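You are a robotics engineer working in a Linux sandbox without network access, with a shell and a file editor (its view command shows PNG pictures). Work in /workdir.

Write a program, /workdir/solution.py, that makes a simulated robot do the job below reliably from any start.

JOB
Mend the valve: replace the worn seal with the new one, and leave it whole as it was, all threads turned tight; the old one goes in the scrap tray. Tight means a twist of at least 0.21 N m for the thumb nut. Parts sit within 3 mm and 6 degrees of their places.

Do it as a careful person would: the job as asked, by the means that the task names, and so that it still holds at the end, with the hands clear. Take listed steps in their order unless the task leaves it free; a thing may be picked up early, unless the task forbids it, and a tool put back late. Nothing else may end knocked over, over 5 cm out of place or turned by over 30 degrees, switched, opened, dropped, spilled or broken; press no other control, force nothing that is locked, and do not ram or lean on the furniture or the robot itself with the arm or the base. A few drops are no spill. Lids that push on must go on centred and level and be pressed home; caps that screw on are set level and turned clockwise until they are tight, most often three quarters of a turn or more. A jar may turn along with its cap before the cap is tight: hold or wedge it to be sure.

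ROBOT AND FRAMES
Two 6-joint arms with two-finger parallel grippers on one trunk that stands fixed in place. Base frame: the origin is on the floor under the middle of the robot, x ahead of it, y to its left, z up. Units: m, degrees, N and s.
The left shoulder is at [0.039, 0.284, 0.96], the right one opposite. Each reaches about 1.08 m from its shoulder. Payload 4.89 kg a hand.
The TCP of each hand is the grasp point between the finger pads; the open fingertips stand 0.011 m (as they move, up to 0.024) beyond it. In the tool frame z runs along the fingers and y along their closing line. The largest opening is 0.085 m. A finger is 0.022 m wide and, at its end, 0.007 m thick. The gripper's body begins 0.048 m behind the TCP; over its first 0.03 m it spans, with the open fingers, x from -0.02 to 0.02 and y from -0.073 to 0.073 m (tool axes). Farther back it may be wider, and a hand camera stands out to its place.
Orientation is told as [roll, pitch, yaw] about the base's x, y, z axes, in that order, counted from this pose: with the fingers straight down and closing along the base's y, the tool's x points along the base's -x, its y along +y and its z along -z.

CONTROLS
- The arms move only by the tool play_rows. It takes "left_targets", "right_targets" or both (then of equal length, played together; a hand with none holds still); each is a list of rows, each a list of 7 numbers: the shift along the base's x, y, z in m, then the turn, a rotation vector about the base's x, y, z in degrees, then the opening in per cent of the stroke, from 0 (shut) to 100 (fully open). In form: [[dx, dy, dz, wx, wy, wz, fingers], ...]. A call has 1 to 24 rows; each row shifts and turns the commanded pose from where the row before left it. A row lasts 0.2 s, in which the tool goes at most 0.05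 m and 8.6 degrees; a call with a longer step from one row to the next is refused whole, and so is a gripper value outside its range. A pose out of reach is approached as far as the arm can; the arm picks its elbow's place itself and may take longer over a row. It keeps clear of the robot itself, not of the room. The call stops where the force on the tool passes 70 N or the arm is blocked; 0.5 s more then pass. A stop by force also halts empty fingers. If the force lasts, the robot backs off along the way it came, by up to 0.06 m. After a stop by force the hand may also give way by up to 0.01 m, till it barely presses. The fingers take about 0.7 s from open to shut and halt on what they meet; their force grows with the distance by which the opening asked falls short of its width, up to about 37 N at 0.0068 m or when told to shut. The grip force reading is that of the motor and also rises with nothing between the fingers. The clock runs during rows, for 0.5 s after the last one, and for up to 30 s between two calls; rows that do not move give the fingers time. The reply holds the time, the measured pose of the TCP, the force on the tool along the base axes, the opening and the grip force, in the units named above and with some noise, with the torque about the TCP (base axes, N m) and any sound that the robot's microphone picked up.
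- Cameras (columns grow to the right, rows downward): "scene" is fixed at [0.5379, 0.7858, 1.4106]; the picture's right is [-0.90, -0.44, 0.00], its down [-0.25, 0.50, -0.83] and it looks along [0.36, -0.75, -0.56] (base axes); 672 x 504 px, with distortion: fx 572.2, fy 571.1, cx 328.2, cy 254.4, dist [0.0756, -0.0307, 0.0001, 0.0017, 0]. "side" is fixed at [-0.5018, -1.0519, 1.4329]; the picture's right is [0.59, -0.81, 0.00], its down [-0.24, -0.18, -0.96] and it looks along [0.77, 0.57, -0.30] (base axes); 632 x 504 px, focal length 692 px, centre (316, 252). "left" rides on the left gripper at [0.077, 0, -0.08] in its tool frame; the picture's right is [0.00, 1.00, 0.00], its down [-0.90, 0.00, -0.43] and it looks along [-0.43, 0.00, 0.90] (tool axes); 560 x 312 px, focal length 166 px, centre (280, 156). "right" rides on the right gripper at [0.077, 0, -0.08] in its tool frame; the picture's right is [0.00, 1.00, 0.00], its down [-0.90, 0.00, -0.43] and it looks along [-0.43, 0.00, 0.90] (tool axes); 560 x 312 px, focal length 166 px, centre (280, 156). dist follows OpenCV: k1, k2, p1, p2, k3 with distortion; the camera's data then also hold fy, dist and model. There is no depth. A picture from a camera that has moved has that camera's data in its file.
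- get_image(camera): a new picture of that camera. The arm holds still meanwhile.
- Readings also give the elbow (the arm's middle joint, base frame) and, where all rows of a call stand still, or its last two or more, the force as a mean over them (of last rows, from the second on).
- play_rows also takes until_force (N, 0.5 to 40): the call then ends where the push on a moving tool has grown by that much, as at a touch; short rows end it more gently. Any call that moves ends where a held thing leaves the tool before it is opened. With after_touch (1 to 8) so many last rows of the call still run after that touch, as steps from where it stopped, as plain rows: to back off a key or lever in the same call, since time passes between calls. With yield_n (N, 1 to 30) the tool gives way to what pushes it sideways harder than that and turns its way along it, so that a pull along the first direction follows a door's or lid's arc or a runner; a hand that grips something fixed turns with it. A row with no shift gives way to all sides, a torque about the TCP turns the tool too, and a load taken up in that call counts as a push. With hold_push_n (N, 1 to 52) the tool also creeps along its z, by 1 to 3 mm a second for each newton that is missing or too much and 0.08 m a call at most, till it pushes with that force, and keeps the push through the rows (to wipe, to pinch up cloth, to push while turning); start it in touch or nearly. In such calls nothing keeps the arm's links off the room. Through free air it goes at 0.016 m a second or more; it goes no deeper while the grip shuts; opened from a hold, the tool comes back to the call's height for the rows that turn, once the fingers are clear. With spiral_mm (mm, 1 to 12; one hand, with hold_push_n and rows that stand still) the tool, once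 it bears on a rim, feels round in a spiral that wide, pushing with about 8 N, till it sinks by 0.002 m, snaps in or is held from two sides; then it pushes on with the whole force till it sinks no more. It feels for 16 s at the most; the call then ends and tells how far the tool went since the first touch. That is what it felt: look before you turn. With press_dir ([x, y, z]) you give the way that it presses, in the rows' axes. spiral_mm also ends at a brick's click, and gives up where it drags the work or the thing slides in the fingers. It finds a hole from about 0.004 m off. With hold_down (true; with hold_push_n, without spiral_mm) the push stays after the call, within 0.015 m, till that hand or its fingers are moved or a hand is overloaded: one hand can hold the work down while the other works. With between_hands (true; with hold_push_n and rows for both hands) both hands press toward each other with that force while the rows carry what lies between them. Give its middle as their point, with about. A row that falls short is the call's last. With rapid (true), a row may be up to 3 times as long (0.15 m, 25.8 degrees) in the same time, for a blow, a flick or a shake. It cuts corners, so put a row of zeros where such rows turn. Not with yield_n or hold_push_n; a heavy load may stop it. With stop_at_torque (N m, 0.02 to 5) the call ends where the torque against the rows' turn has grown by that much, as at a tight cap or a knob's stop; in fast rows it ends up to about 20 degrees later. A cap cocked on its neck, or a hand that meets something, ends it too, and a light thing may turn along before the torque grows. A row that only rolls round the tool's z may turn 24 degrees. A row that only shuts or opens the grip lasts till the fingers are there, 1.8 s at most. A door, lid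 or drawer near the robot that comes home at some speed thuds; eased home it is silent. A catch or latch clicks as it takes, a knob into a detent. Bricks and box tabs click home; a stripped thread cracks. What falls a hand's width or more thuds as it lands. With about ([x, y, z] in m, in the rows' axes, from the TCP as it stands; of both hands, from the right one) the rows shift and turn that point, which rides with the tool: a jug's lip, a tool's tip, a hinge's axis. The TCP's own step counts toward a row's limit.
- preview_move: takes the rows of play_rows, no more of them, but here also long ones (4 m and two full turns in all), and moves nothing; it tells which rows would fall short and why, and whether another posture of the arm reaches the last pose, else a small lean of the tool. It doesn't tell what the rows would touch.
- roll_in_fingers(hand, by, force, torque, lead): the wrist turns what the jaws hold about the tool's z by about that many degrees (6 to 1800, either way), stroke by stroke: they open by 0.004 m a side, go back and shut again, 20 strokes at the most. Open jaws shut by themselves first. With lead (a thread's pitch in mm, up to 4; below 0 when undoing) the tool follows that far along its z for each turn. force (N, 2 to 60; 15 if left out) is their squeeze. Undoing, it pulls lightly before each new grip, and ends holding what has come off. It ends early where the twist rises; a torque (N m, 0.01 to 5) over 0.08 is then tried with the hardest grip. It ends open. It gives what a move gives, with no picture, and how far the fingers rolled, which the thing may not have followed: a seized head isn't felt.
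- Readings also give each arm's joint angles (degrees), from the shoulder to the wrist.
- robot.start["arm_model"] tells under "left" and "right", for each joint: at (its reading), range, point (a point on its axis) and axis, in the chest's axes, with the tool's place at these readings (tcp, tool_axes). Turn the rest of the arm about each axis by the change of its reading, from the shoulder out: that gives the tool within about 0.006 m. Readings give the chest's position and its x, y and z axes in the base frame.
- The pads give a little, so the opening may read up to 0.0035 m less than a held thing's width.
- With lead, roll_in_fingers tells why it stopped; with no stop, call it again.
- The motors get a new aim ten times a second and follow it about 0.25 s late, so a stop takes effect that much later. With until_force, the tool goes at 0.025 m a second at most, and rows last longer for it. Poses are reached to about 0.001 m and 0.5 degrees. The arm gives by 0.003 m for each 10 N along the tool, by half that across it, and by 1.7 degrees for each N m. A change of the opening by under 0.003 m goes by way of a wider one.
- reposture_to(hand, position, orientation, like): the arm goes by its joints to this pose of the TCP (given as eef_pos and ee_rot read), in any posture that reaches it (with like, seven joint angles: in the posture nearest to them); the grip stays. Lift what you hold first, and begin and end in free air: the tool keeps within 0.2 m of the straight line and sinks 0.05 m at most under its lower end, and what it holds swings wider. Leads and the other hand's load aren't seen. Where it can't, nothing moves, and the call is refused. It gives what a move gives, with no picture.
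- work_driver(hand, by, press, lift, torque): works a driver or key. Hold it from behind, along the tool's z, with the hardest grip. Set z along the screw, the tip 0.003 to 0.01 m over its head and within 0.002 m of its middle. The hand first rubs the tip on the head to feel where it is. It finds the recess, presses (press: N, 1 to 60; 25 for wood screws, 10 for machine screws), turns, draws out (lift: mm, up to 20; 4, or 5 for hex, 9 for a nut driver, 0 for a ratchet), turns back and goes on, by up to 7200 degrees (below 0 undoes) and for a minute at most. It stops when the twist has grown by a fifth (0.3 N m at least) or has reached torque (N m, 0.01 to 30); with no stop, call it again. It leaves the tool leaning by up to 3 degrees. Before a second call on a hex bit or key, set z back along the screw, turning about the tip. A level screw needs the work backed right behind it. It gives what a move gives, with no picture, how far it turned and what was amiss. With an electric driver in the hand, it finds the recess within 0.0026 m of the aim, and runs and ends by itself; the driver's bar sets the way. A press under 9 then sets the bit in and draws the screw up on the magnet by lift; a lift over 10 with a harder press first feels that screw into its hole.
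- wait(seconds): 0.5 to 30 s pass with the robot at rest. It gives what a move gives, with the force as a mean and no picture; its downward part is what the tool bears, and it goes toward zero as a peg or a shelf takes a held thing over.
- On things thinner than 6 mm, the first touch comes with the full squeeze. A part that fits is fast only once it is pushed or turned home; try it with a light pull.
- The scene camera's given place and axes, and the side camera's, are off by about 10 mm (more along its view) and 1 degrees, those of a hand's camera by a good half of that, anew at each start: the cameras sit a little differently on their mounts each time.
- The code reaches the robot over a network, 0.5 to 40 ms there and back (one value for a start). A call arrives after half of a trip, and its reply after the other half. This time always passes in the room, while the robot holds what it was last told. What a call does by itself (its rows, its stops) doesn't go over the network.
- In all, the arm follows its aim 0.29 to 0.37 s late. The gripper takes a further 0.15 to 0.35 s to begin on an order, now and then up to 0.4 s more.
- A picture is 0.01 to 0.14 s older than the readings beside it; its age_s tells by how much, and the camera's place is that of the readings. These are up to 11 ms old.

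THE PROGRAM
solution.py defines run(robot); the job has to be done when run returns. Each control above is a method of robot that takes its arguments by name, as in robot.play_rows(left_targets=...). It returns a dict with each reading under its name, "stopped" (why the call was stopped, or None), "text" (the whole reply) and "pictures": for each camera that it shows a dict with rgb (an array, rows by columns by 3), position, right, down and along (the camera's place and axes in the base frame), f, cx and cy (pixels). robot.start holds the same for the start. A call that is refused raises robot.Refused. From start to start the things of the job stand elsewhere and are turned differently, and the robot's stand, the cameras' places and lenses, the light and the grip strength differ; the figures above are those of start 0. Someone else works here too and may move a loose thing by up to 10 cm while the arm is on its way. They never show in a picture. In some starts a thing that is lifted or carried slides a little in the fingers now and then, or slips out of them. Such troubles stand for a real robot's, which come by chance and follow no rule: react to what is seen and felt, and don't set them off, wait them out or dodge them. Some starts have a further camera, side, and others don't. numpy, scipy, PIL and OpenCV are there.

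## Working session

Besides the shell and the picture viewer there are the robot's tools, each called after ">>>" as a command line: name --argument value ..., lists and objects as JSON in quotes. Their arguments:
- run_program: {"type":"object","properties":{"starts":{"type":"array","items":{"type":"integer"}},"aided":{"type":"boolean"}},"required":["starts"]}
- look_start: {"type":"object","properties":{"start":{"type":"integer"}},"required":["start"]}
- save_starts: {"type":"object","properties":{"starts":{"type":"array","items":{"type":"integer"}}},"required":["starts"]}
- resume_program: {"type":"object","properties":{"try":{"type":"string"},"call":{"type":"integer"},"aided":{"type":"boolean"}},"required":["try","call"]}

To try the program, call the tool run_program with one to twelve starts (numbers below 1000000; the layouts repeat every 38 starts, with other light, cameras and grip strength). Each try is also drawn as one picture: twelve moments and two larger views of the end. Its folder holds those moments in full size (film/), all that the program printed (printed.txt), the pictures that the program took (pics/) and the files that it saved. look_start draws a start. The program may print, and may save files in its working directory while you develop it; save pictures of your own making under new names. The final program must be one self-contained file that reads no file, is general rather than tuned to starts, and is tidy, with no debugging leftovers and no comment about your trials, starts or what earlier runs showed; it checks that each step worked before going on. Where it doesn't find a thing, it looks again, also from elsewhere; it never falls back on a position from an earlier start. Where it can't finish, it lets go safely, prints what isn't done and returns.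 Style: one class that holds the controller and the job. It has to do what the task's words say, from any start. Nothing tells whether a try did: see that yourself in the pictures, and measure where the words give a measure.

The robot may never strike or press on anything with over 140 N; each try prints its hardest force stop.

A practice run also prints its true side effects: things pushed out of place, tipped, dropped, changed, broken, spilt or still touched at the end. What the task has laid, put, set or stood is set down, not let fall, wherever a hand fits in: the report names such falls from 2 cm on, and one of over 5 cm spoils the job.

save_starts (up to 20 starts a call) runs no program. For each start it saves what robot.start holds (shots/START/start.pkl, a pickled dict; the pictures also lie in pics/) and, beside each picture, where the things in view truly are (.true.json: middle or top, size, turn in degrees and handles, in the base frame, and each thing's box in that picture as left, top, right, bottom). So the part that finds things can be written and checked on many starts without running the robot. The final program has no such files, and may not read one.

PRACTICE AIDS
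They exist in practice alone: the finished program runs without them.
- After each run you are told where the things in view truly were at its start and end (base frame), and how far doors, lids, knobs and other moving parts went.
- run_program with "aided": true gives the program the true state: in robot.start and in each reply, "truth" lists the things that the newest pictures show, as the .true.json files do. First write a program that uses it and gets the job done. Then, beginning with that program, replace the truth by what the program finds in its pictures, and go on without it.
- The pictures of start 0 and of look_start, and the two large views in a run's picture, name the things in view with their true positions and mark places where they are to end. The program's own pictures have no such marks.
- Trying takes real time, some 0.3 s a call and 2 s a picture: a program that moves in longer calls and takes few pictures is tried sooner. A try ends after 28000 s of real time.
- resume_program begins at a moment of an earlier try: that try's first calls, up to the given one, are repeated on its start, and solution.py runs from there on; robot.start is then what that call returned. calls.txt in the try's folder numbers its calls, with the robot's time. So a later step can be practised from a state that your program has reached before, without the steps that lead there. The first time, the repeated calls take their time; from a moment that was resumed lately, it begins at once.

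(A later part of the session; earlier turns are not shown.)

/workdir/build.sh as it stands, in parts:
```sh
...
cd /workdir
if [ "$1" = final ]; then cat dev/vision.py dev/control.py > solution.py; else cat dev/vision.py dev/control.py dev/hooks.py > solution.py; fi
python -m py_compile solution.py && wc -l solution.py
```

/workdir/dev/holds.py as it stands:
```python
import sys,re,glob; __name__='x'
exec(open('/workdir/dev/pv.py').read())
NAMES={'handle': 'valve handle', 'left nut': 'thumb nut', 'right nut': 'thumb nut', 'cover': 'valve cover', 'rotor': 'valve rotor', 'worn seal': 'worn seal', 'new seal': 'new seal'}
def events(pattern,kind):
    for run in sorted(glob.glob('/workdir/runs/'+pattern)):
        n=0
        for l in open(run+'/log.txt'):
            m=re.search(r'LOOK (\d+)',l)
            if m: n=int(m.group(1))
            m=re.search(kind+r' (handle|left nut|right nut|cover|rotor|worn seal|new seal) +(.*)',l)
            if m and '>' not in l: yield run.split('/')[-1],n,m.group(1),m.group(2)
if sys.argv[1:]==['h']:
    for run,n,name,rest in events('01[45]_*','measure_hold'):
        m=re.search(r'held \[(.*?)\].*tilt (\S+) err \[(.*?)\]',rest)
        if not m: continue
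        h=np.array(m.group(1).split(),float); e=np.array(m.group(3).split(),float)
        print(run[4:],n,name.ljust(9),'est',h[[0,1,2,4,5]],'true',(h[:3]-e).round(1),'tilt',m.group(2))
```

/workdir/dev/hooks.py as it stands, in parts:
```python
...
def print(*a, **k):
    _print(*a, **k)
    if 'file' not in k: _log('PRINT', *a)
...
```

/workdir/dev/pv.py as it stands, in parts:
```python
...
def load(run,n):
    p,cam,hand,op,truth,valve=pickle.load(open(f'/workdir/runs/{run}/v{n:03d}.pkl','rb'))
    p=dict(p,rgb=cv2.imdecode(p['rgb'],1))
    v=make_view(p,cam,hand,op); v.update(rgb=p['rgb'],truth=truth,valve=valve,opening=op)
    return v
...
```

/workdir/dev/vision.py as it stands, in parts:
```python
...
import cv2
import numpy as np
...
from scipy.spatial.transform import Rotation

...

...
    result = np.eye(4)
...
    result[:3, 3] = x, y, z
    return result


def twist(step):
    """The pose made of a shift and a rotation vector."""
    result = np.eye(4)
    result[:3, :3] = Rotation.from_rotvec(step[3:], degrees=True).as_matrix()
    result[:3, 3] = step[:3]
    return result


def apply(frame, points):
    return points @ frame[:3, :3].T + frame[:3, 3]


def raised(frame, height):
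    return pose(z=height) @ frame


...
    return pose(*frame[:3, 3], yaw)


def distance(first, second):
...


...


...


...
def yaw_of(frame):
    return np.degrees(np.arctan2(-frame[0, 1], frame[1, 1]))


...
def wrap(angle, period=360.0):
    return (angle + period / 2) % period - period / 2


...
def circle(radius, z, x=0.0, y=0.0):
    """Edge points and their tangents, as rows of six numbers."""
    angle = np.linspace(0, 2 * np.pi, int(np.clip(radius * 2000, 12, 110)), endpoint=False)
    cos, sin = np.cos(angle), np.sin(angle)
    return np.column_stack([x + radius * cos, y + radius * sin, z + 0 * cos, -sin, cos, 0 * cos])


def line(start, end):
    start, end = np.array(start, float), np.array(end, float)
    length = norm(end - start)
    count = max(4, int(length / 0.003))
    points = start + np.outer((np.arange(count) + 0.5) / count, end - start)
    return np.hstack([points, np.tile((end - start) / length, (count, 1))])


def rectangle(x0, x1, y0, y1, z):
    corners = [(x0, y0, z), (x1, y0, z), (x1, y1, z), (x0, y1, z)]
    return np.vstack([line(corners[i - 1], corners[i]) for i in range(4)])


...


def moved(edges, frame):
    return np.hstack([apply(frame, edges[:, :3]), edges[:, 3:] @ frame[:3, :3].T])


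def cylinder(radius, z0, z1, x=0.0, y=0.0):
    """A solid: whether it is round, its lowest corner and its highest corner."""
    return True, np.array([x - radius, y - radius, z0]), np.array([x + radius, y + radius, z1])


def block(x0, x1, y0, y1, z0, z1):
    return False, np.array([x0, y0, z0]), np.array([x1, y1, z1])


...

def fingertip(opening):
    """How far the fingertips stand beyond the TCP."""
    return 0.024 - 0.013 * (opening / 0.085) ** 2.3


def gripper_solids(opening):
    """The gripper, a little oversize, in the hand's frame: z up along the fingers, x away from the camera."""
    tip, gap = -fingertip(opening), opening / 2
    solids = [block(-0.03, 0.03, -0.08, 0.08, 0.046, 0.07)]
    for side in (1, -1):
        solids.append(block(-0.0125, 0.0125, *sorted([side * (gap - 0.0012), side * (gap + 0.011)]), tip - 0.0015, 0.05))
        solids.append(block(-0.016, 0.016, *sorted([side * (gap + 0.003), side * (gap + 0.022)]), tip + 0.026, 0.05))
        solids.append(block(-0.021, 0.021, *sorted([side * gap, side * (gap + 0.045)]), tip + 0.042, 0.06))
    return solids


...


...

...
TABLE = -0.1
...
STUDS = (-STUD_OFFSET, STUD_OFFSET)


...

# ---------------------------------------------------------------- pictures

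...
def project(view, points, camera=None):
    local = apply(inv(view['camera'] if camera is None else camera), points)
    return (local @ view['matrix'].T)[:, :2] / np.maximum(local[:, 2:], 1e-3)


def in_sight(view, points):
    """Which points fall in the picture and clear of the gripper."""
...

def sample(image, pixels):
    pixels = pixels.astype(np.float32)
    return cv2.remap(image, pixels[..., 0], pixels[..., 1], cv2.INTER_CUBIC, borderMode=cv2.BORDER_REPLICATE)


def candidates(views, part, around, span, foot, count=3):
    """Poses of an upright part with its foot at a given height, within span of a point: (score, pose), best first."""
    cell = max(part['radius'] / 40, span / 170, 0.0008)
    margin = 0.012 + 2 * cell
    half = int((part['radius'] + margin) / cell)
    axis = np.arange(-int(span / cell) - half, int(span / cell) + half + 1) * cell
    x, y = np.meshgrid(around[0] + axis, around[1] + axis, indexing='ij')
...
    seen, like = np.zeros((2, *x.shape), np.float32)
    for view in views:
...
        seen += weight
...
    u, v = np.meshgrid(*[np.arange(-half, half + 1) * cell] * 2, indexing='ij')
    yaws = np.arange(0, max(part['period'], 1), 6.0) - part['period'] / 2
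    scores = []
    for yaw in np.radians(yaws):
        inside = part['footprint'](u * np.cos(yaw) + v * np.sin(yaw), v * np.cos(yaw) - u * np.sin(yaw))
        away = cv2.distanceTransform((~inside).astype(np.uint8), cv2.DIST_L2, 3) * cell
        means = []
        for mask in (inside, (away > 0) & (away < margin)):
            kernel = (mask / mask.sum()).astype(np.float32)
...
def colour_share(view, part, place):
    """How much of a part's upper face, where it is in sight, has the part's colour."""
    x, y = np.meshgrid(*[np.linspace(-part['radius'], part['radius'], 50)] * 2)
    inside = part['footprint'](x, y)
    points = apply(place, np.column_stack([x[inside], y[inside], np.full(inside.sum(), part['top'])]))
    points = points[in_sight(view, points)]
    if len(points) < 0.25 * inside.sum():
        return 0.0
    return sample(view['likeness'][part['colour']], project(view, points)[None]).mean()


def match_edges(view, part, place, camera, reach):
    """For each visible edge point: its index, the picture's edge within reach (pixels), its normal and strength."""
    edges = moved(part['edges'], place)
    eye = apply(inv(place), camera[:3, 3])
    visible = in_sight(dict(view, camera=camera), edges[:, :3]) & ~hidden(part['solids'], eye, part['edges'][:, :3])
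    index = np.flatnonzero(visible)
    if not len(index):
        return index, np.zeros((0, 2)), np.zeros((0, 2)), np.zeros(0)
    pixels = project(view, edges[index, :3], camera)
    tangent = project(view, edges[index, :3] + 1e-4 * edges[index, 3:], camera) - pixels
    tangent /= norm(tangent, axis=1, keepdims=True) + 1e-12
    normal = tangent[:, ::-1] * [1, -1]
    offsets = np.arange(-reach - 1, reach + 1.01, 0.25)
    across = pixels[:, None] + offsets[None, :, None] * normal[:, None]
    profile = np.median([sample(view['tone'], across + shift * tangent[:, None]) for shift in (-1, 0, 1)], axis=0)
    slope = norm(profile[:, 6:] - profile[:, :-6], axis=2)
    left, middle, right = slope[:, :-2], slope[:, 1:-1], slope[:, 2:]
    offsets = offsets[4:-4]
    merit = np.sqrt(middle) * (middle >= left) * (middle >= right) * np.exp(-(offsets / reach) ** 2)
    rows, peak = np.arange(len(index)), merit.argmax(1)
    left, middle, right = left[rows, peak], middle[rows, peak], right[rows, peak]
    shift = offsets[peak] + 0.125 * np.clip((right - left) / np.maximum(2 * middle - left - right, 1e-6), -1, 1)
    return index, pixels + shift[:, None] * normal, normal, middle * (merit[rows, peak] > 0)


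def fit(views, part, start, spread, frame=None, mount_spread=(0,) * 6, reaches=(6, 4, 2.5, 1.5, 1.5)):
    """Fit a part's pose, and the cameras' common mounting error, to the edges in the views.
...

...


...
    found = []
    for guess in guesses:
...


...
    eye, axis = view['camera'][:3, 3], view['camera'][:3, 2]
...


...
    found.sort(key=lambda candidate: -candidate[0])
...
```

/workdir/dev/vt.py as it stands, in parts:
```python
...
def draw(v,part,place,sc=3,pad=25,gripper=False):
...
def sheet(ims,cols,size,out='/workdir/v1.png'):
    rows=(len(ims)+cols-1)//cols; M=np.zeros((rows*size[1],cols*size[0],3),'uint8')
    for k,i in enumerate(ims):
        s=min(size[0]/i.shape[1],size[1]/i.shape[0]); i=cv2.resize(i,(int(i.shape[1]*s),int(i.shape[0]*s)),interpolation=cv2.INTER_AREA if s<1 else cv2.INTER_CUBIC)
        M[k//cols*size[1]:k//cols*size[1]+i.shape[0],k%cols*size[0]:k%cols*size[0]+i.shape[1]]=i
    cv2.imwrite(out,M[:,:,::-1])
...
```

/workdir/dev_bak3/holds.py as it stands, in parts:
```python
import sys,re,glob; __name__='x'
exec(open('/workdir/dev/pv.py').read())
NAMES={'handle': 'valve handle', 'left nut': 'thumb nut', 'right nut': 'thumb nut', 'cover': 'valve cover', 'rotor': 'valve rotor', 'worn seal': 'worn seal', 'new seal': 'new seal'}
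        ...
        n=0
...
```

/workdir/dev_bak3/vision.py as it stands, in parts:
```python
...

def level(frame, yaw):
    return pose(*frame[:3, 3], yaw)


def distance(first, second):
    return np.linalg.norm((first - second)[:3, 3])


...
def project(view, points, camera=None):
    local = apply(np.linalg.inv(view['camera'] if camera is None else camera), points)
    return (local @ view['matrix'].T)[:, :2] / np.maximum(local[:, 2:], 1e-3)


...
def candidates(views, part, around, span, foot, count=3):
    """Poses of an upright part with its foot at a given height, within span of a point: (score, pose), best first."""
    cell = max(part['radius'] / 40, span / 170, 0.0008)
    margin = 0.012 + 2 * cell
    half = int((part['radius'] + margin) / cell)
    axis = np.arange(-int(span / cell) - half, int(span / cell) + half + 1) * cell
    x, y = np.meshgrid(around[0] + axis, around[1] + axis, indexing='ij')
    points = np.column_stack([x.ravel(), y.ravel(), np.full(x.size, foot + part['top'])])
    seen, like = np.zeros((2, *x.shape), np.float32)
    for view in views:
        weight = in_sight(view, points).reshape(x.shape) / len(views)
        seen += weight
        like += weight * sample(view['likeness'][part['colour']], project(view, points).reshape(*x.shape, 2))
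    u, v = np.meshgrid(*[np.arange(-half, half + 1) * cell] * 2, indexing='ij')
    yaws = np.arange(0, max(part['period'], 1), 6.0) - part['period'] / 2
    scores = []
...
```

View /workdir/v1.png

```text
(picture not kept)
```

```bash
cd /workdir
python - <<'EOF'
s=open('dev/vision.py').read()
a=s.index('def pose(')
b=s.index('def twist(')
s=s[:a]+'''def pose(x=0.0, y=0.0, z=0.0, yaw=0.0, pitch=0.0, roll=0.0):
    """A shift, then turns about z, about the turned y and about the turned x."""
    result = np.eye(4)
    result[:3, :3] = Rotation.from_euler('xyz', [roll, pitch, yaw], degrees=True).as_matrix()
    result[:3, 3] = x, y, z
    return result


'''+s[b:]
s=s.replace('import numpy as np\nfrom scipy.spatial.transform import Rotation','import numpy as np\nfrom numpy.linalg import inv, norm\nfrom scipy.spatial import cKDTree\nfrom scipy.spatial.transform import Rotation')
s=s.replace('np.linalg.inv(','inv(').replace('np.linalg.norm(','norm(')
s=s.replace('''def level(frame, yaw):
    return pose(*frame[:3, 3], yaw)


def distance(first, second):
    return norm((first - second)[:3, 3])
''','''def level(frame, yaw=0.0):
    return pose(*frame[:3, 3], yaw)


def distance(first, second):
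    return norm((first - second)[:3, 3])


def sideways(first, second):
    return norm((first - second)[:2, 3])


def angle_between(first, second):
    return np.degrees(Rotation.from_matrix(first[:3, :3].T @ second[:3, :3]).magnitude())
''')
s=s.replace('''def moved(edges, frame):''','''def box(x0, x1, y0, y1, z0, z1):
    uprights = [line((x, y, z0), (x, y, z1)) for x in (x0, x1) for y in (y0, y1)]
    return np.vstack([rectangle(x0, x1, y0, y1, z0), rectangle(x0, x1, y0, y1, z1), *uprights])


def moved(edges, frame):''')
a=s.index('def fingertip(')
b=s.index('# ---------------------------------------------------------------- pictures')
s=s[:a]+'''def fingertip(opening):
    """How far the fingertips stand beyond the TCP."""
    return 0.024 - 0.013 * (opening / 0.085) ** 2.3


def gripper_solids(opening):
    """The gripper, a little oversize, in the hand's frame: z up along the fingers, x away from the camera."""
    tip, gap = -fingertip(opening), opening / 2
    solids = [block(-0.03, 0.03, -0.08, 0.08, 0.046, 0.07)]
    for side in (1, -1):
        solids.append(block(-0.0125, 0.0125, *sorted([side * (gap - 0.0012), side * (gap + 0.011)]), tip - 0.0015, 0.05))
        solids.append(block(-0.016, 0.016, *sorted([side * (gap + 0.003), side * (gap + 0.022)]), tip + 0.026, 0.05))
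        solids.append(block(-0.021, 0.021, *sorted([side * gap, side * (gap + 0.045)]), tip + 0.042, 0.06))
    return solids


def hand_outline(opening):
    """Points on the fingers, the gripper's body, the wrist and the camera, in the hand's frame."""
    gap = opening / 2
    rises, depths, widths = np.transpose([
        (0, 0.011, gap + 0.007), (0.025, 0.011, gap + 0.011), (0.05, 0.016, gap + 0.032), (0.08, 0.021, 0.062 + 0.35 * gap),
        (0.1, 0.038, 0.062 + 0.35 * gap), (0.15, 0.042, 0.045), (0.26, 0.065, 0.065)])
    points = [(x * np.interp(rise, rises, depths), y, rise - fingertip(opening))
              for rise in np.arange(0, 0.26, 0.01) for x in (-1, 0, 1)
              for y in np.linspace(-1, 1, 9) * np.interp(rise, rises, widths) if abs(y) > gap or rise > 0.065]
    return np.vstack([points, box(-0.093, -0.061, -0.016, 0.016, 0.064, 0.096)[:, :3]])


# ---------------------------------------------------------------- the valve and its parts

# The valve's frame has its origin in the middle of the rim, x away from the robot and y along the two studs.
TABLE = -0.1
STUD_OFFSET, STUD_TOP = 0.08, 0.023
STUDS = (-STUD_OFFSET, STUD_OFFSET)


def relief(x, y):
    """The height of the valve's body, its pipes, its base plate and the table."""
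    radius, heading = np.hypot(x, y), np.arctan2(y, -x)
    off_pipe = radius * abs(np.sin(np.radians(wrap(np.degrees(heading), 120))))
    return np.select([radius < 0.055, (radius < 0.072) | (np.hypot(x, abs(y) - STUD_OFFSET) < 0.016),
                      (radius < 0.105) & (off_pipe < 0.027), (abs(x) < 0.09) & (abs(y) < 0.11)],
                     [-0.028, 0, -0.033, -0.088], TABLE)


def lie(rest, grips, yaws=(0,)):
    """A way in which a part can lie: its pose on a level support, its grips and the turns to try when looking for it.

    A grip is the pose of the fingertips in the part's frame, and the part's width between them.
    """
    return dict(rest=rest, grips=grips, yaws=yaws)


def grips(width, height, turns=(0, 30, -30, 60, -60, 90, -90, 120, -120, 150, -150, 180), shift=0.0, frame=pose()):
    return [(frame @ pose(yaw=turn) @ pose(shift, 0, height), width) for turn in turns]


def nut_lie(rest, turns, shift, yaws=(0,)):
    return lie(rest, grips(0.028, 0.0015, turns, shift, inv(rest)), yaws)


def handle_lie(roll, height, droop, hub_grips=()):
    lever_grips = grips(0.016, -0.002, (0, 180), frame=pose(-0.035, 0, 0.0155, roll=-roll))
    return lie(pose(z=height, pitch=-droop, roll=roll) @ pose(z=-0.0127), [*hub_grips, *lever_grips])


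SPOKE = np.vstack([line((side, 0.015, 0.005), (side, 0.042, 0.005)) for side in (-0.0025, 0.0025)])
HANDLE_BLOCKS = [(-0.0137, 0.0137, -0.0137, 0.0137, 0, 0.0256), (-0.0846, 0, -0.0079, 0.0079, 0.0075, 0.0235),
                 (0, 0.0278, -0.004, 0.004, 0.0118, 0.0209)]

# A part's frame is at its foot, turned as in the valve. `top` is the height of its main upper face, `footprint` tells
# which points of that plane it covers, and it looks the same after a turn by `period`. Its first lie is the upright
# one, whose first grip is the one to fit it with. A `righting` is a turn of the grip that takes it to another lie.
NUT = dict(
    colour='yellow', top=0.017, period=0, radius=0.0145,
    footprint=lambda x, y: np.hypot(x, y) < 0.0145,
    solids=[cylinder(0.0144, 0.006, 0.017), cylinder(0.008, 0, 0.017)],
    edges=np.vstack([circle(0.0144, 0.017), circle(0.0029, 0.017), circle(0.0144, 0.006), circle(0.008, 0), circle(0.0029, 0)]),
    lies=[lie(pose(), grips(0.028, 0.004)),
          nut_lie(pose(0.0115, 0, 0.0135, pitch=-90), (0, 180), 0, range(0, 360, 30)),
          nut_lie(pose(z=0.017, pitch=180), range(0, 360, 30), 0.003)],
    rightings=[pose(pitch=90), pose(pitch=-90)])
COVER = dict(
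    colour='blue', top=0.009, period=180, radius=0.094,
    footprint=lambda x, y: (np.hypot(x, y) < 0.068) | (np.hypot(x, abs(y) - STUD_OFFSET) < 0.0135),
    solids=[cylinder(0.068, 0, 0.009), cylinder(0.02, 0, 0.029)] + [cylinder(0.0135, 0, 0.009, y=y) for y in STUDS],
    edges=np.vstack([circle(0.068, 0.009), circle(0.02, 0.029), circle(0.0097, 0.029)]
                    + [circle(radius, 0.009, y=y) for y in STUDS for radius in (0.0135, 0.0037)]),
    lies=[lie(pose(), grips(0.04, 0.0135))], rightings=[])
ROTOR = dict(
    colour='grey', top=0.019, period=90, radius=0.052,
    footprint=lambda x, y: np.hypot(x, y) < 0.052,
    solids=[cylinder(0.0083, 0, 0.058), block(-0.0055, 0.0055, -0.0055, 0.0055, 0, 0.074)],
    edges=np.vstack([circle(0.052, 0.019), circle(0.0083, 0.058), box(-0.0055, 0.0055, -0.0055, 0.0055, 0.058, 0.074)]),
    lies=[lie(pose(), grips(0.011, 0.06, (0, 90, -90, 180)), range(0, 90, 15))], rightings=[])
NEW_SEAL = dict(
    colour='red', top=0.005, period=60, radius=0.053,
    footprint=lambda x, y: (np.hypot(x, y) < 0.053) & (
        (abs(np.hypot(x, y) - 0.028) > 0.017) | (np.hypot(x, y) * abs(np.sin(3 * np.arctan2(x, y))) < 0.009)),
    solids=[cylinder(0.011, 0, 0.02)],
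    edges=np.vstack([circle(0.053, 0.005), circle(0.045, 0.005), circle(0.011, 0.02)]
                    + [moved(SPOKE, pose(yaw=yaw)) for yaw in range(0, 360, 60)]),
    lies=[lie(pose(), grips(0.022, 0.0065))], rightings=[])
WORN_SEAL = dict(NEW_SEAL, colour='grey')
HANDLE = dict(
    colour='grey', top=0.022, period=360, radius=0.086,
    footprint=lambda x, y: (np.maximum(abs(x), abs(y)) < 0.014) | ((abs(y) < 0.007) & (x > -0.086) & (x < 0.029)),
    solids=[block(*size) for size in HANDLE_BLOCKS],
    edges=np.vstack([box(*size) for size in HANDLE_BLOCKS] + [rectangle(-0.006, 0.006, -0.006, 0.006, 0)]),
    lies=[handle_lie(0, 0.0141, 6.3, grips(0.028, 0.003, (0, 180))), handle_lie(90, 0.0147, 4.3), handle_lie(-90, 0.0147, 4.3),
          handle_lie(180, 0.0132, 1.5)],
    rightings=[pose(roll=60), pose(roll=-60)])
TRAY = dict(
    colour='yellow', top=0.024, bottom=0.002, period=90, radius=0.106,
    footprint=lambda x, y: np.maximum(abs(x), abs(y)) < 0.075,
    solids=[],
    edges=rectangle(-0.075, 0.075, -0.075, 0.075, 0.025),
    lies=[lie(pose(), [])])
CLOSED_VALVE = dict(
    COVER,
    footprint=lambda x, y: np.hypot(x, y) < 0.068, period=0,
    solids=[cylinder(0.068, 0, 0.009), block(-0.016, 0.031, -0.016, 0.016, 0, 0.061),
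            block(-0.089, 0, -0.011, 0.011, 0.038, 0.058)] + [cylinder(0.0143, 0, 0.026, y=y) for y in STUDS],
    edges=np.vstack([circle(0.068, 0.009)] + [circle(radius, 0.026, y=y) for y in STUDS for radius in (0.0142, 0.0033)]))


def outline(part, place):
    return apply(place, part['edges'][:, :3])


def lie_of(part, place):
    return max(part['lies'], key=lambda way: way['rest'][2, :3] @ place[2, :3])


def upright(part, place):
    return lie_of(part, place) is part['lies'][0]


def squared(part, place):
    """Of the poses that an upright part looks the same in, the one that is turned least."""
    yaw = wrap(yaw_of(place), part['period']) if part['period'] else 0
    return place @ pose(yaw=yaw - yaw_of(place)) if upright(part, place) else place


def on_table(part, place):
    """The pose, raised or lowered until the part touches the table."""
    return raised(place, TABLE - outline(part, place)[:, 2].min())


def holding(grip, width, tilt=0):
    """A part's pose in the hand that has it at a grip, with the fingers leaning away from the camera by tilt."""
    sin, cos = np.sin(np.radians(tilt)), np.cos(np.radians(tilt))
    return inv(grip @ pose(-0.021 * sin, 0, fingertip(width) * cos + 0.011 * abs(sin), pitch=-tilt))


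def covers(part, points):
    """Whether one of the points, given in the part's frame, is inside the part."""
    x, y, z = points.T
    return (part['footprint'](x, y) & (z > 0) & (z < part['top'])).any() or any(
        (((points > low) & (points < high)).all(1)
         & (norm(points[:, :2] - (low + high)[:2] / 2, axis=1) < ((high - low)[0] / 2 if is_round else 1))).any()
        for is_round, low, high in part['solids'])


'''+s[b:]
old=s[s.index("    points = np.column_stack([x.ravel(), y.ravel(), np.full(x.size, foot + part['top'])])"):s.index("    u, v = np.meshgrid(")]
s=s.replace(old,'''    planes = [np.column_stack([x.ravel(), y.ravel(), np.full(x.size, foot + part[face])]) for face in ('top', 'bottom') if face in part]
    seen, like = np.zeros((2, *x.shape), np.float32)
    for view in views:
        weight = np.min([in_sight(view, points) for points in planes], 0).reshape(x.shape) / len(views)
        seen += weight
        like += weight * np.min([sample(view['likeness'][part['colour']], project(view, points).reshape(*x.shape, 2))
                                 for points in planes], 0)
''')
s+='''

FIRM, LOOSE = (0.004, 0.004, 0.0015, 0.7, 0.7, 5), (0.005, 0.005, 0.005, 6, 6, 8)     # spreads of a guess
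LEDGES = (-0.088, -0.028, -0.012, 0, 0.012, 0.025, 0.04)        # heights at which a part may come to lie on the valve
LEANS = [pose()] + [pose(yaw=yaw) @ pose(yaw=-yaw, roll=0) @ twist([0, 0, 0, 20 * np.cos(np.radians(yaw)), 20 * np.sin(np.radians(yaw)), 0]) for yaw in range(0, 360, 60)]


def recognise(views, part, guesses, spread=FIRM, least=0.55):
    """The poses, fitted from the guesses, that the views bear out in edges and colour; the best comes first."""
    found = []
    for guess in guesses:
        place, _, support = fit(views, part, guess, spread, frame=level(guess))
        share = min(colour_share(view, part, place) for view in views)
        if support > least and share > 0.5:
            found.append((support + 0.1 * share, place))
    return [place for _, place in sorted(found, key=lambda pair: -pair[0])]


def guesses_on_table(view, part, span):
    """Poses in which a part may lie on the table, around the middle of a view."""
    eye, axis = view['camera'][:3, 3], view['camera'][:3, 2]
    middle = eye + axis * (TABLE - eye[2]) / axis[2]
    return [place @ pose(yaw=yaw) @ way['rest'] for _, place in candidates([view], part, middle, span, TABLE, 6)
            if sideways(place, pose()) > 0.1 for way in part['lies'] for yaw in way['yaws']]


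def guesses_on_valve(view, part):
    """Poses in which a part may lie on the valve, level or askew."""
    found = [candidate for ledge in LEDGES for candidate in candidates([view], part, (0, 0), 0.13, ledge, 3)]
    found.sort(key=lambda candidate: -candidate[0])
    found = [place for _, place in found if place[2, 3] > relief(*place[:2, 3]) - 0.03]
    leans = LEANS if part['radius'] > 0.03 else LEANS[:1]
    return [level(place) @ lean @ pose(yaw=yaw_of(place) + yaw) @ way['rest'] for place in found[:6 if len(leans) > 1 else 15]
            for lean in leans for way in part['lies'] for yaw in way['yaws']]
'''
s=s.replace("LEANS = [pose()] + [pose(yaw=yaw) @ pose(yaw=-yaw, roll=0) @ twist([0, 0, 0, 20 * np.cos(np.radians(yaw)), 20 * np.sin(np.radians(yaw)), 0]) for yaw in range(0, 360, 60)]","LEANS = [pose()] + [pose(yaw=yaw, pitch=20) @ pose(yaw=-yaw) for yaw in range(0, 360, 60)]")
open('dev/vision.py','w').write(s)
EOF
cat > dev/t14.py <<'EOF'
# fast path on old pictures, in the valve frame
import sys; sys.argv=sys.argv[:1]
exec(open('/workdir/dev/holds.py').read())
PART={'handle':HANDLE,'left nut':NUT,'right nut':NUT,'cover':COVER,'rotor':ROTOR,'worn seal':WORN_SEAL,'new seal':NEW_SEAL}
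def local(v):
    V=inv(v['valve']); v['camera']=V@v['camera']; v['hand']=V@v['hand']; return v
def truths(v,name):
    out=[]
    for t in v['truth'] or []:
        if t['name']!=NAMES[name]: continue
        P=pose(*t['centre'][:2],t['foot_top_z'][0],t['yaw']+90)
        if name=='handle': P=pose(*t['centre'],t['yaw']+90,-t['tilt'])@pose(.0285,0,-.013)
        out.append((inv(v['valve'])@P,t['tilt']))
    return out
if __name__!='lib':
  import collections
  R=collections.defaultdict(list)
  for run,n,name,rest in events('01[45]_*','spot'):
    m=re.match(r'\[(.*?)\]',rest)
    if not m: continue
    g=np.array(m.group(1).split(),float); g[:3]/=1000; g=twist(g)
    v=local(load(run,n)); part=PART[name]
    T=truths(v,name)
    if not T: continue
    P,tilt=min(T,key=lambda t:distance(t[0],g))
    if tilt>12 or distance(P,g)>.01: continue
    pl,_,sup=fit([v],part,g,FIRM,frame=level(g))
    yaw=wrap(yaw_of(pl)-yaw_of(P),part['period']) if part['period'] else 0
    R[name[-3:] if 'nut' in name else name,'valve' if abs(g[1,3])<.1 else 'table'].append([sup,colour_share(v,part,pl),*(pl-P)[:3,3]*1000,yaw])
  for k,a in sorted(R.items()):
    a=np.array(a); print(k,len(a),'sup min/med',a[:,0].min().round(2),np.median(a[:,0]).round(2),'share min',a[:,1].min().round(2),'err mean',a[:,2:].mean(0).round(1),'sd',a[:,2:].std(0).round(1))
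EOF
python dev/t14.py
```

```text
('cover', 'table') 12 sup min/med 0.8 0.86 share min 0.9 err mean [-0.4 -0.   0.3 -0. ] sd [0.4 0.4 0.3 0.2]
('cover', 'valve') 12 sup min/med 0.74 0.79 share min 0.8 err mean [ 0.1 -0.1 -0.4  0.1] sd [0.2 0.3 0.3 0.2]
('handle', 'table') 13 sup min/med 0.61 0.72 share min 0.96 err mean [-1.1 -0.2  1.1  0.6] sd [0.6 0.7 0.9 0.4]
('handle', 'valve') 12 sup min/med 0.69 0.77 share min 0.98 err mean [-0.5 -0.2 -0.5  0.2] sd [0.9 0.6 1.  0.2]
('new seal', 'table') 8 sup min/med 0.84 0.86 share min 1.0 err mean [ 0.  -0.  -0.2  0.1] sd [0.3 0.6 0.5 0.4]
('new seal', 'valve') 6 sup min/med 0.57 0.73 share min 0.82 err mean [-0.3  0.3 -0.5  0. ] sd [0.3 0.1 0.7 0.4]
('nut', 'table') 28 sup min/med 0.7 0.77 share min 0.9 err mean [ 0.5 -0.  -1.4  0. ] sd [1.1 0.2 2.1 0. ]
('nut', 'valve') 48 sup min/med 0.69 0.83 share min 0.82 err mean [ 0.2 -0.4 -0.9  0. ] sd [0.5 0.4 1.9 0. ]
('rotor', 'table') 12 sup min/med 0.67 0.77 share min 0.99 err mean [-0.1  0.1  0.1  0.1] sd [0.6 0.3 0.9 0.9]
('rotor', 'valve') 12 sup min/med 0.81 0.86 share min 0.99 err mean [ 1.5 -0.2 -2.9  1.8] sd [0.3 0.3 0.5 1.8]
('worn seal', 'table') 8 sup min/med 0.73 0.84 share min 0.68 err mean [-0.2  0.1  0.2 -1.2] sd [0.3 0.3 0.4 2.8]
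('worn seal', 'valve') 6 sup min/med 0.52 0.56 share min 0.76 err mean [-0.7  0.2  0.3  0.2] sd [0.5 0.3 0.6 0.3]
```

```bash
cd /workdir; cat > dev/t15.py <<'EOF'
import sys
src=open('/workdir/dev/t14.py').read().split("if __name__!='lib'")[0]; exec(src)
import collections
data=[]
for run,n,name,rest in events('01[45]_*','spot'):
    m=re.match(r'\[(.*?)\]',rest)
    if not m or not ('nut' in name or name=='rotor'): continue
    g=np.array(m.group(1).split(),float); g[:3]/=1000; g=twist(g)
    v=local(load(run,n)); T=truths(v,name)
    if not T: continue
    P,tilt=min(T,key=lambda t:distance(t[0],g))
    if tilt>12 or distance(P,g)>.01: continue
    data.append((run,n,name,v,P))
def test(label,part,key):
    R=collections.defaultdict(list); rng=np.random.default_rng(0)
    for run,n,name,v,P in data:
        if key not in name: continue
        g=pose(*rng.normal(0,.0015,2))@squared(part,P)
        pl,_,sup=fit([v],part,g,FIRM,frame=level(g))
        R['valve' if abs(g[1,3])<.1 else 'table'].append([sup,*(pl-P)[:3,3]*1000,wrap(yaw_of(pl)-yaw_of(P),90) if key=='rotor' else 0])
    for k,a in sorted(R.items()):
        a=np.array(a); print(label,k,len(a),'sup',a[:,0].min().round(2),np.median(a[:,0]).round(2),'mean',a[:,1:].mean(0).round(1),'sd',a[:,1:].std(0).round(1))
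test('nut',NUT,'nut')
test('nut nocollar',dict(NUT,edges=np.vstack([circle(0.0144, 0.017), circle(0.0029, 0.017), circle(0.0144, 0.006)])),'nut')
test('rotor',ROTOR,'rotor')
test('rotor old',dict(ROTOR,edges=np.vstack([circle(0.052, 0.019), circle(0.0083, 0.058), rectangle(-0.0055, 0.0055, -0.0055, 0.0055, 0.074)])),'rotor')
ims=[]
for key,part in (('rotor',ROTOR),('nut',NUT)):
  for where in (True,False):
    for run,n,name,v,P in [d for d in data if key in d[2] and (abs(d[4][1,3])<.1)==where][::3][:3]:
        ims.append(draw(v,part,squared(part,P),sc=6,pad=8))
sheet(ims,6,(330,400))
EOF
python dev/t15.py
```

```text
nut table 28 sup 0.72 0.85 mean [-0.2 -0.   0.1  0. ] sd [0.5 0.3 0.2 0. ]
nut valve 48 sup 0.59 0.83 mean [-0.2 -0.4 -0.   0. ] sd [0.5 0.4 0.4 0. ]
nut nocollar table 28 sup 0.72 0.85 mean [-0.2 -0.   0.1  0. ] sd [0.5 0.3 0.2 0. ]
nut nocollar valve 48 sup 0.59 0.83 mean [-0.2 -0.4 -0.   0. ] sd [0.5 0.4 0.4 0. ]
rotor table 12 sup 0.66 0.77 mean [-0.2  0.1  0.3 -0.2] sd [0.6 0.3 0.9 0.9]
rotor valve 12 sup 0.66 0.83 mean [ 0.7 -0.1 -1.4 -0.8] sd [1.3 0.4 1.6 2.3]
rotor old table 12 sup 0.73 0.78 mean [-0.1  0.1  0.2  0.3] sd [0.6 0.3 0.9 0.8]
rotor old valve 12 sup 0.63 0.84 mean [ 0.3 -0.2 -0.3 -0.9] sd [1.  0.4 0.6 3.4]
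```

View /workdir/v1.png

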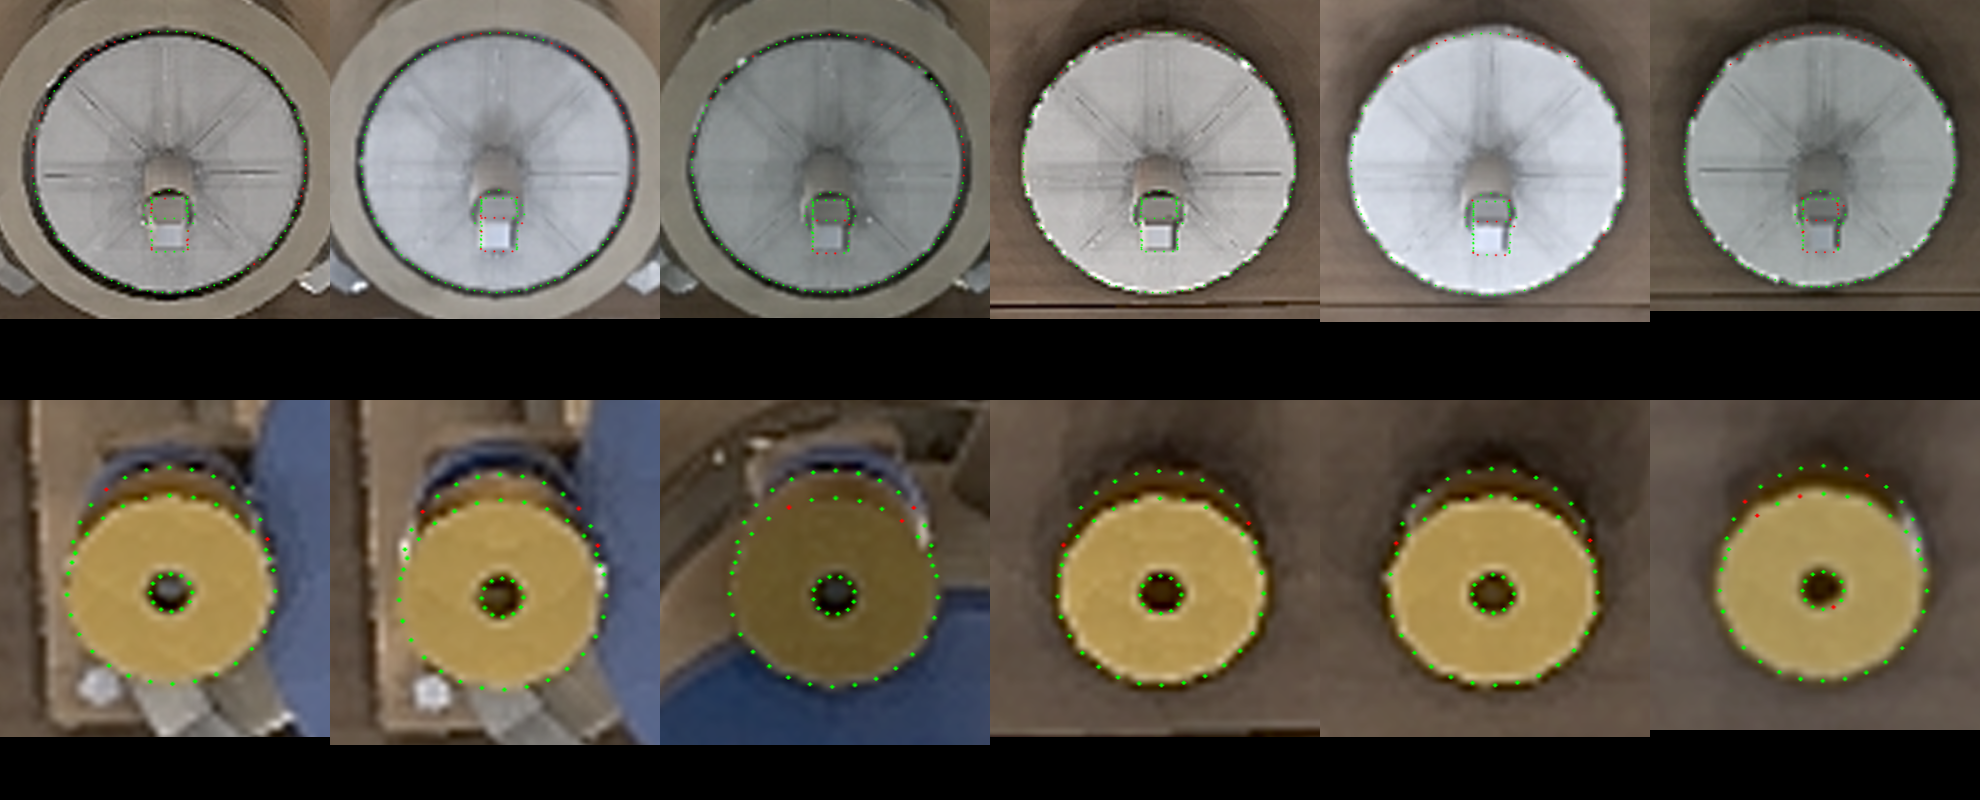

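```bash
cd /workdir; python - <<'EOF'
src=open('/workdir/dev/t15.py').read().split("test('nut',")[0]; exec(src)
D=[d for d in data if d[2]=='rotor']
def sup(part):
    out=[]
    for run,n,name,v,P in D:
        g=squared(ROTOR,P); out.append(fit([v],part,g,(.001,.001,0,0,0,2),frame=level(g),reaches=(2,1.5))[2])
    return np.mean(out).round(3)
def mk(r=.052,zd=.019,rs=.0083,zs=.058,h=.0055,zt=.074,bottom=False):
    return dict(ROTOR,solids=[cylinder(rs,0,zs),block(-h,h,-h,h,0,zt)]+([cylinder(r,0,zd)] if bottom else []),edges=np.vstack([circle(r,zd),circle(rs,zs),rectangle(-h,h,-h,h,zt)]))
p=dict(r=.052,zd=.019,rs=.0083,zs=.058,h=.0055,zt=.074)
for it in range(2):
  for k,st in dict(r=.0005,zd=.001,rs=.0004,zs=.001,h=.0003,zt=.001).items():
    c=[(sup(mk(**dict(p,**{k:p[k]+st*d}))),p[k]+st*d) for d in (-2,-1,0,1,2)]
    p[k]=round(max(c)[1],5)
    if it: print(k,[(float(a),round(b,4)) for a,b in c])
print(p); test('new',mk(**p),'rotor'); test('old',mk(),'rotor')
EOF
```

```text
r [(0.555, 0.0505), (0.691, 0.051), (0.76, 0.0515), (0.693, 0.052), (0.712, 0.0525)]
zd [(0.669, 0.016), (0.734, 0.017), (0.76, 0.018), (0.745, 0.019), (0.708, 0.02)]
rs [(0.759, 0.0083), (0.764, 0.0087), (0.76, 0.0091), (0.746, 0.0095), (0.731, 0.0099)]
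zs [(0.773, 0.055), (0.772, 0.056), (0.764, 0.057), (0.752, 0.058), (0.744, 0.059)]
h [(0.761, 0.0049), (0.765, 0.0052), (0.773, 0.0055), (0.768, 0.0058), (0.757, 0.0061)]
zt [(0.78, 0.07), (0.775, 0.071), (0.773, 0.072), (0.768, 0.073), (0.764, 0.074)]
{'r': 0.0515, 'zd': 0.018, 'rs': 0.0087, 'zs': 0.055, 'h': 0.0055, 'zt': 0.07}
new table 12 sup 0.61 0.76 mean [ 0.3  0.1  1.4 -1.4] sd [0.3 0.4 0.6 1.8]
new valve 12 sup 0.89 0.92 mean [ 1.1 -0.2 -0.6  0.4] sd [0.3 0.3 0.4 0.7]
old table 12 sup 0.73 0.78 mean [-0.1  0.1  0.2  0.3] sd [0.6 0.3 0.9 0.8]
old valve 12 sup 0.63 0.84 mean [ 0.3 -0.2 -0.3 -0.9] sd [1.  0.4 0.6 3.4]
```

```bash
cd /workdir; python - <<'EOF'
s=open('dev/vision.py').read()
s=s.replace('''def sample(image, pixels):''','''def behind_valve(eye, points):
    """Which of the points the valve's body hides."""
    rays = (eye - points) / norm(eye - points, axis=1, keepdims=True)
    x, y, z = (points + np.geomspace(0.003, 0.11, 18)[:, None, None] * rays).T
    return (z < relief(x, y) - 0.002).any(1)


def sample(image, pixels):''')
s=s.replace('''    index = np.flatnonzero(visible)
''','''    if part is not CLOSED_VALVE:
        visible &= ~behind_valve(camera[:3, 3], edges[:, :3])
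    index = np.flatnonzero(visible)
''')
s=s.replace("    points = points[in_sight(view, points)]\n","    points = points[in_sight(view, points) & ~behind_valve(view['camera'][:3, 3], points)]\n")
open('dev/vision.py','w').write(s)
EOF
cat > dev/t16.py <<'EOF'
import sys
src=open('/workdir/dev/t14.py').read().split("if __name__!='lib'")[0]; exec(src)
import collections
data=[]
for run,n,name,rest in events('01[45]_*','spot'):
    m=re.match(r'\[(.*?)\]',rest)
    if not m or not ('seal' in name or name=='rotor'): continue
    g=np.array(m.group(1).split(),float); g[:3]/=1000; g=twist(g)
    v=local(load(run,n)); T=truths(v,name)
    if not T: continue
    P,tilt=min(T,key=lambda t:distance(t[0],g))
    if tilt>12 or distance(P,g)>.01: continue
    data.append((run,n,name,v,P))
def test(label,part,key):
    R=collections.defaultdict(list); rng=np.random.default_rng(0)
    for run,n,name,v,P in data*3:
        if key not in name: continue
        g=pose(*rng.normal(0,.0012,2))@squared(part,P)@pose(yaw=rng.normal(0,3))
        pl,_,sup=fit([v],part,g,FIRM,frame=level(g))
        g2=pose(*pl[:2,3],P[2,3],yaw_of(pl)); p2=fit([v],part,g2,(.002,.002,0,0,0,2),frame=level(g2),reaches=(3,2,1.5))[0]
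        R['valve' if abs(g[1,3])<.1 else 'table'].append([sup,*(pl-P)[:3,3]*1000,*(p2-P)[:2,3]*1000,wrap(yaw_of(p2)-yaw_of(P),part['period'])])
    for k,a in sorted(R.items()):
        a=np.array(a); print(label,k,len(a),'sup',a[:,0].min().round(2),np.median(a[:,0]).round(2),'mean',a[:,1:].mean(0).round(1),'sd',a[:,1:].std(0).round(1))
def mk(r=.052,zd=.019,rs=.0083,zs=.058,h=.0055,zt=.074,bottom=None):
    return dict(ROTOR,solids=[cylinder(rs,0,zs),block(-h,h,-h,h,0,zt)]+([cylinder(r,0,zd)] if bottom is not None else []),edges=np.vstack([circle(r,zd),circle(rs,zs),rectangle(-h,h,-h,h,zt)]+([circle(r,bottom)] if bottom is not None else [])))
test('worn',WORN_SEAL,'worn'); test('new',NEW_SEAL,'new')
test('old',mk(),'rotor'); test('old+b',mk(bottom=0),'rotor'); test('b12',mk(bottom=.012),'rotor'); test('mid',mk(r=.0515,zd=.019,rs=.0087,zs=.057,zt=.073),'rotor')
test('mid2',mk(r=.0515,zd=.018,rs=.0087,zs=.057,zt=.073,bottom=.008),'rotor')
EOF
python dev/t16.py
```

```text
worn table 24 sup 0.82 0.84 mean [-0.2  0.1  0.3 -0.1  0.1 -0.1] sd [0.3 0.3 0.3 0.3 0.3 0.4]
worn valve 18 sup 0.49 0.64 mean [-0.7  0.2  0.2 -0.6  0.2 -0.1] sd [0.4 0.3 0.5 0.6 0.3 1.2]
new table 24 sup 0.84 0.86 mean [-0.  -0.  -0.2 -0.1 -0.1  0.1] sd [0.3 0.6 0.4 0.3 0.7 0.4]
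new valve 18 sup 0.62 0.76 mean [-0.4  0.3 -0.4 -0.6  0.3  0. ] sd [0.3 0.1 0.6 0.6 0.1 0.4]
old table 36 sup 0.72 0.78 mean [-0.1  0.1  0.2 -0.   0.1  0.7] sd [0.6 0.3 0.9 0.4 0.3 2.1]
old valve 36 sup 0.74 0.89 mean [ 0.6 -0.2 -0.8  0.8 -0.3  0.3] sd [0.6 0.3 0.3 0.8 0.3 3.7]
old+b table 36 sup 0.72 0.77 mean [-0.3  0.1  0.3 -0.2  0.1  0.7] sd [0.4 0.3 0.7 0.3 0.3 2.3]
old+b valve 36 sup 0.68 0.83 mean [ 0.6 -0.2 -0.9  0.7 -0.2  0.3] sd [0.4 0.3 0.2 0.7 0.4 3.3]
b12 table 36 sup 0.66 0.74 mean [-0.2  0.1  0.3 -0.1  0.1  0.6] sd [0.8 0.3 1.  0.7 0.3 2. ]
b12 valve 36 sup 0.7 0.82 mean [ 0.5 -0.2 -0.8  0.8 -0.1  0.6] sd [0.7 0.3 0.4 1.1 0.5 4. ]
mid table 36 sup 0.67 0.76 mean [-0.2  0.1  1.1  0.3  0.2  0.9] sd [0.5 0.4 0.9 0.3 0.4 2.9]
mid valve 36 sup 0.73 0.91 mean [ 0.8 -0.2 -1.   0.7 -0.2  0.3] sd [0.4 0.3 0.4 0.3 0.3 2.8]
mid2 table 36 sup 0.61 0.68 mean [0.  0.1 1.5 0.2 0.1 1.1] sd [0.5 0.4 0.6 0.9 0.4 5. ]
mid2 valve 36 sup 0.73 0.85 mean [ 1.2 -0.2 -0.8  1.1 -0.2  0.3] sd [0.4 0.3 0.4 0.3 0.3 2.9]
```

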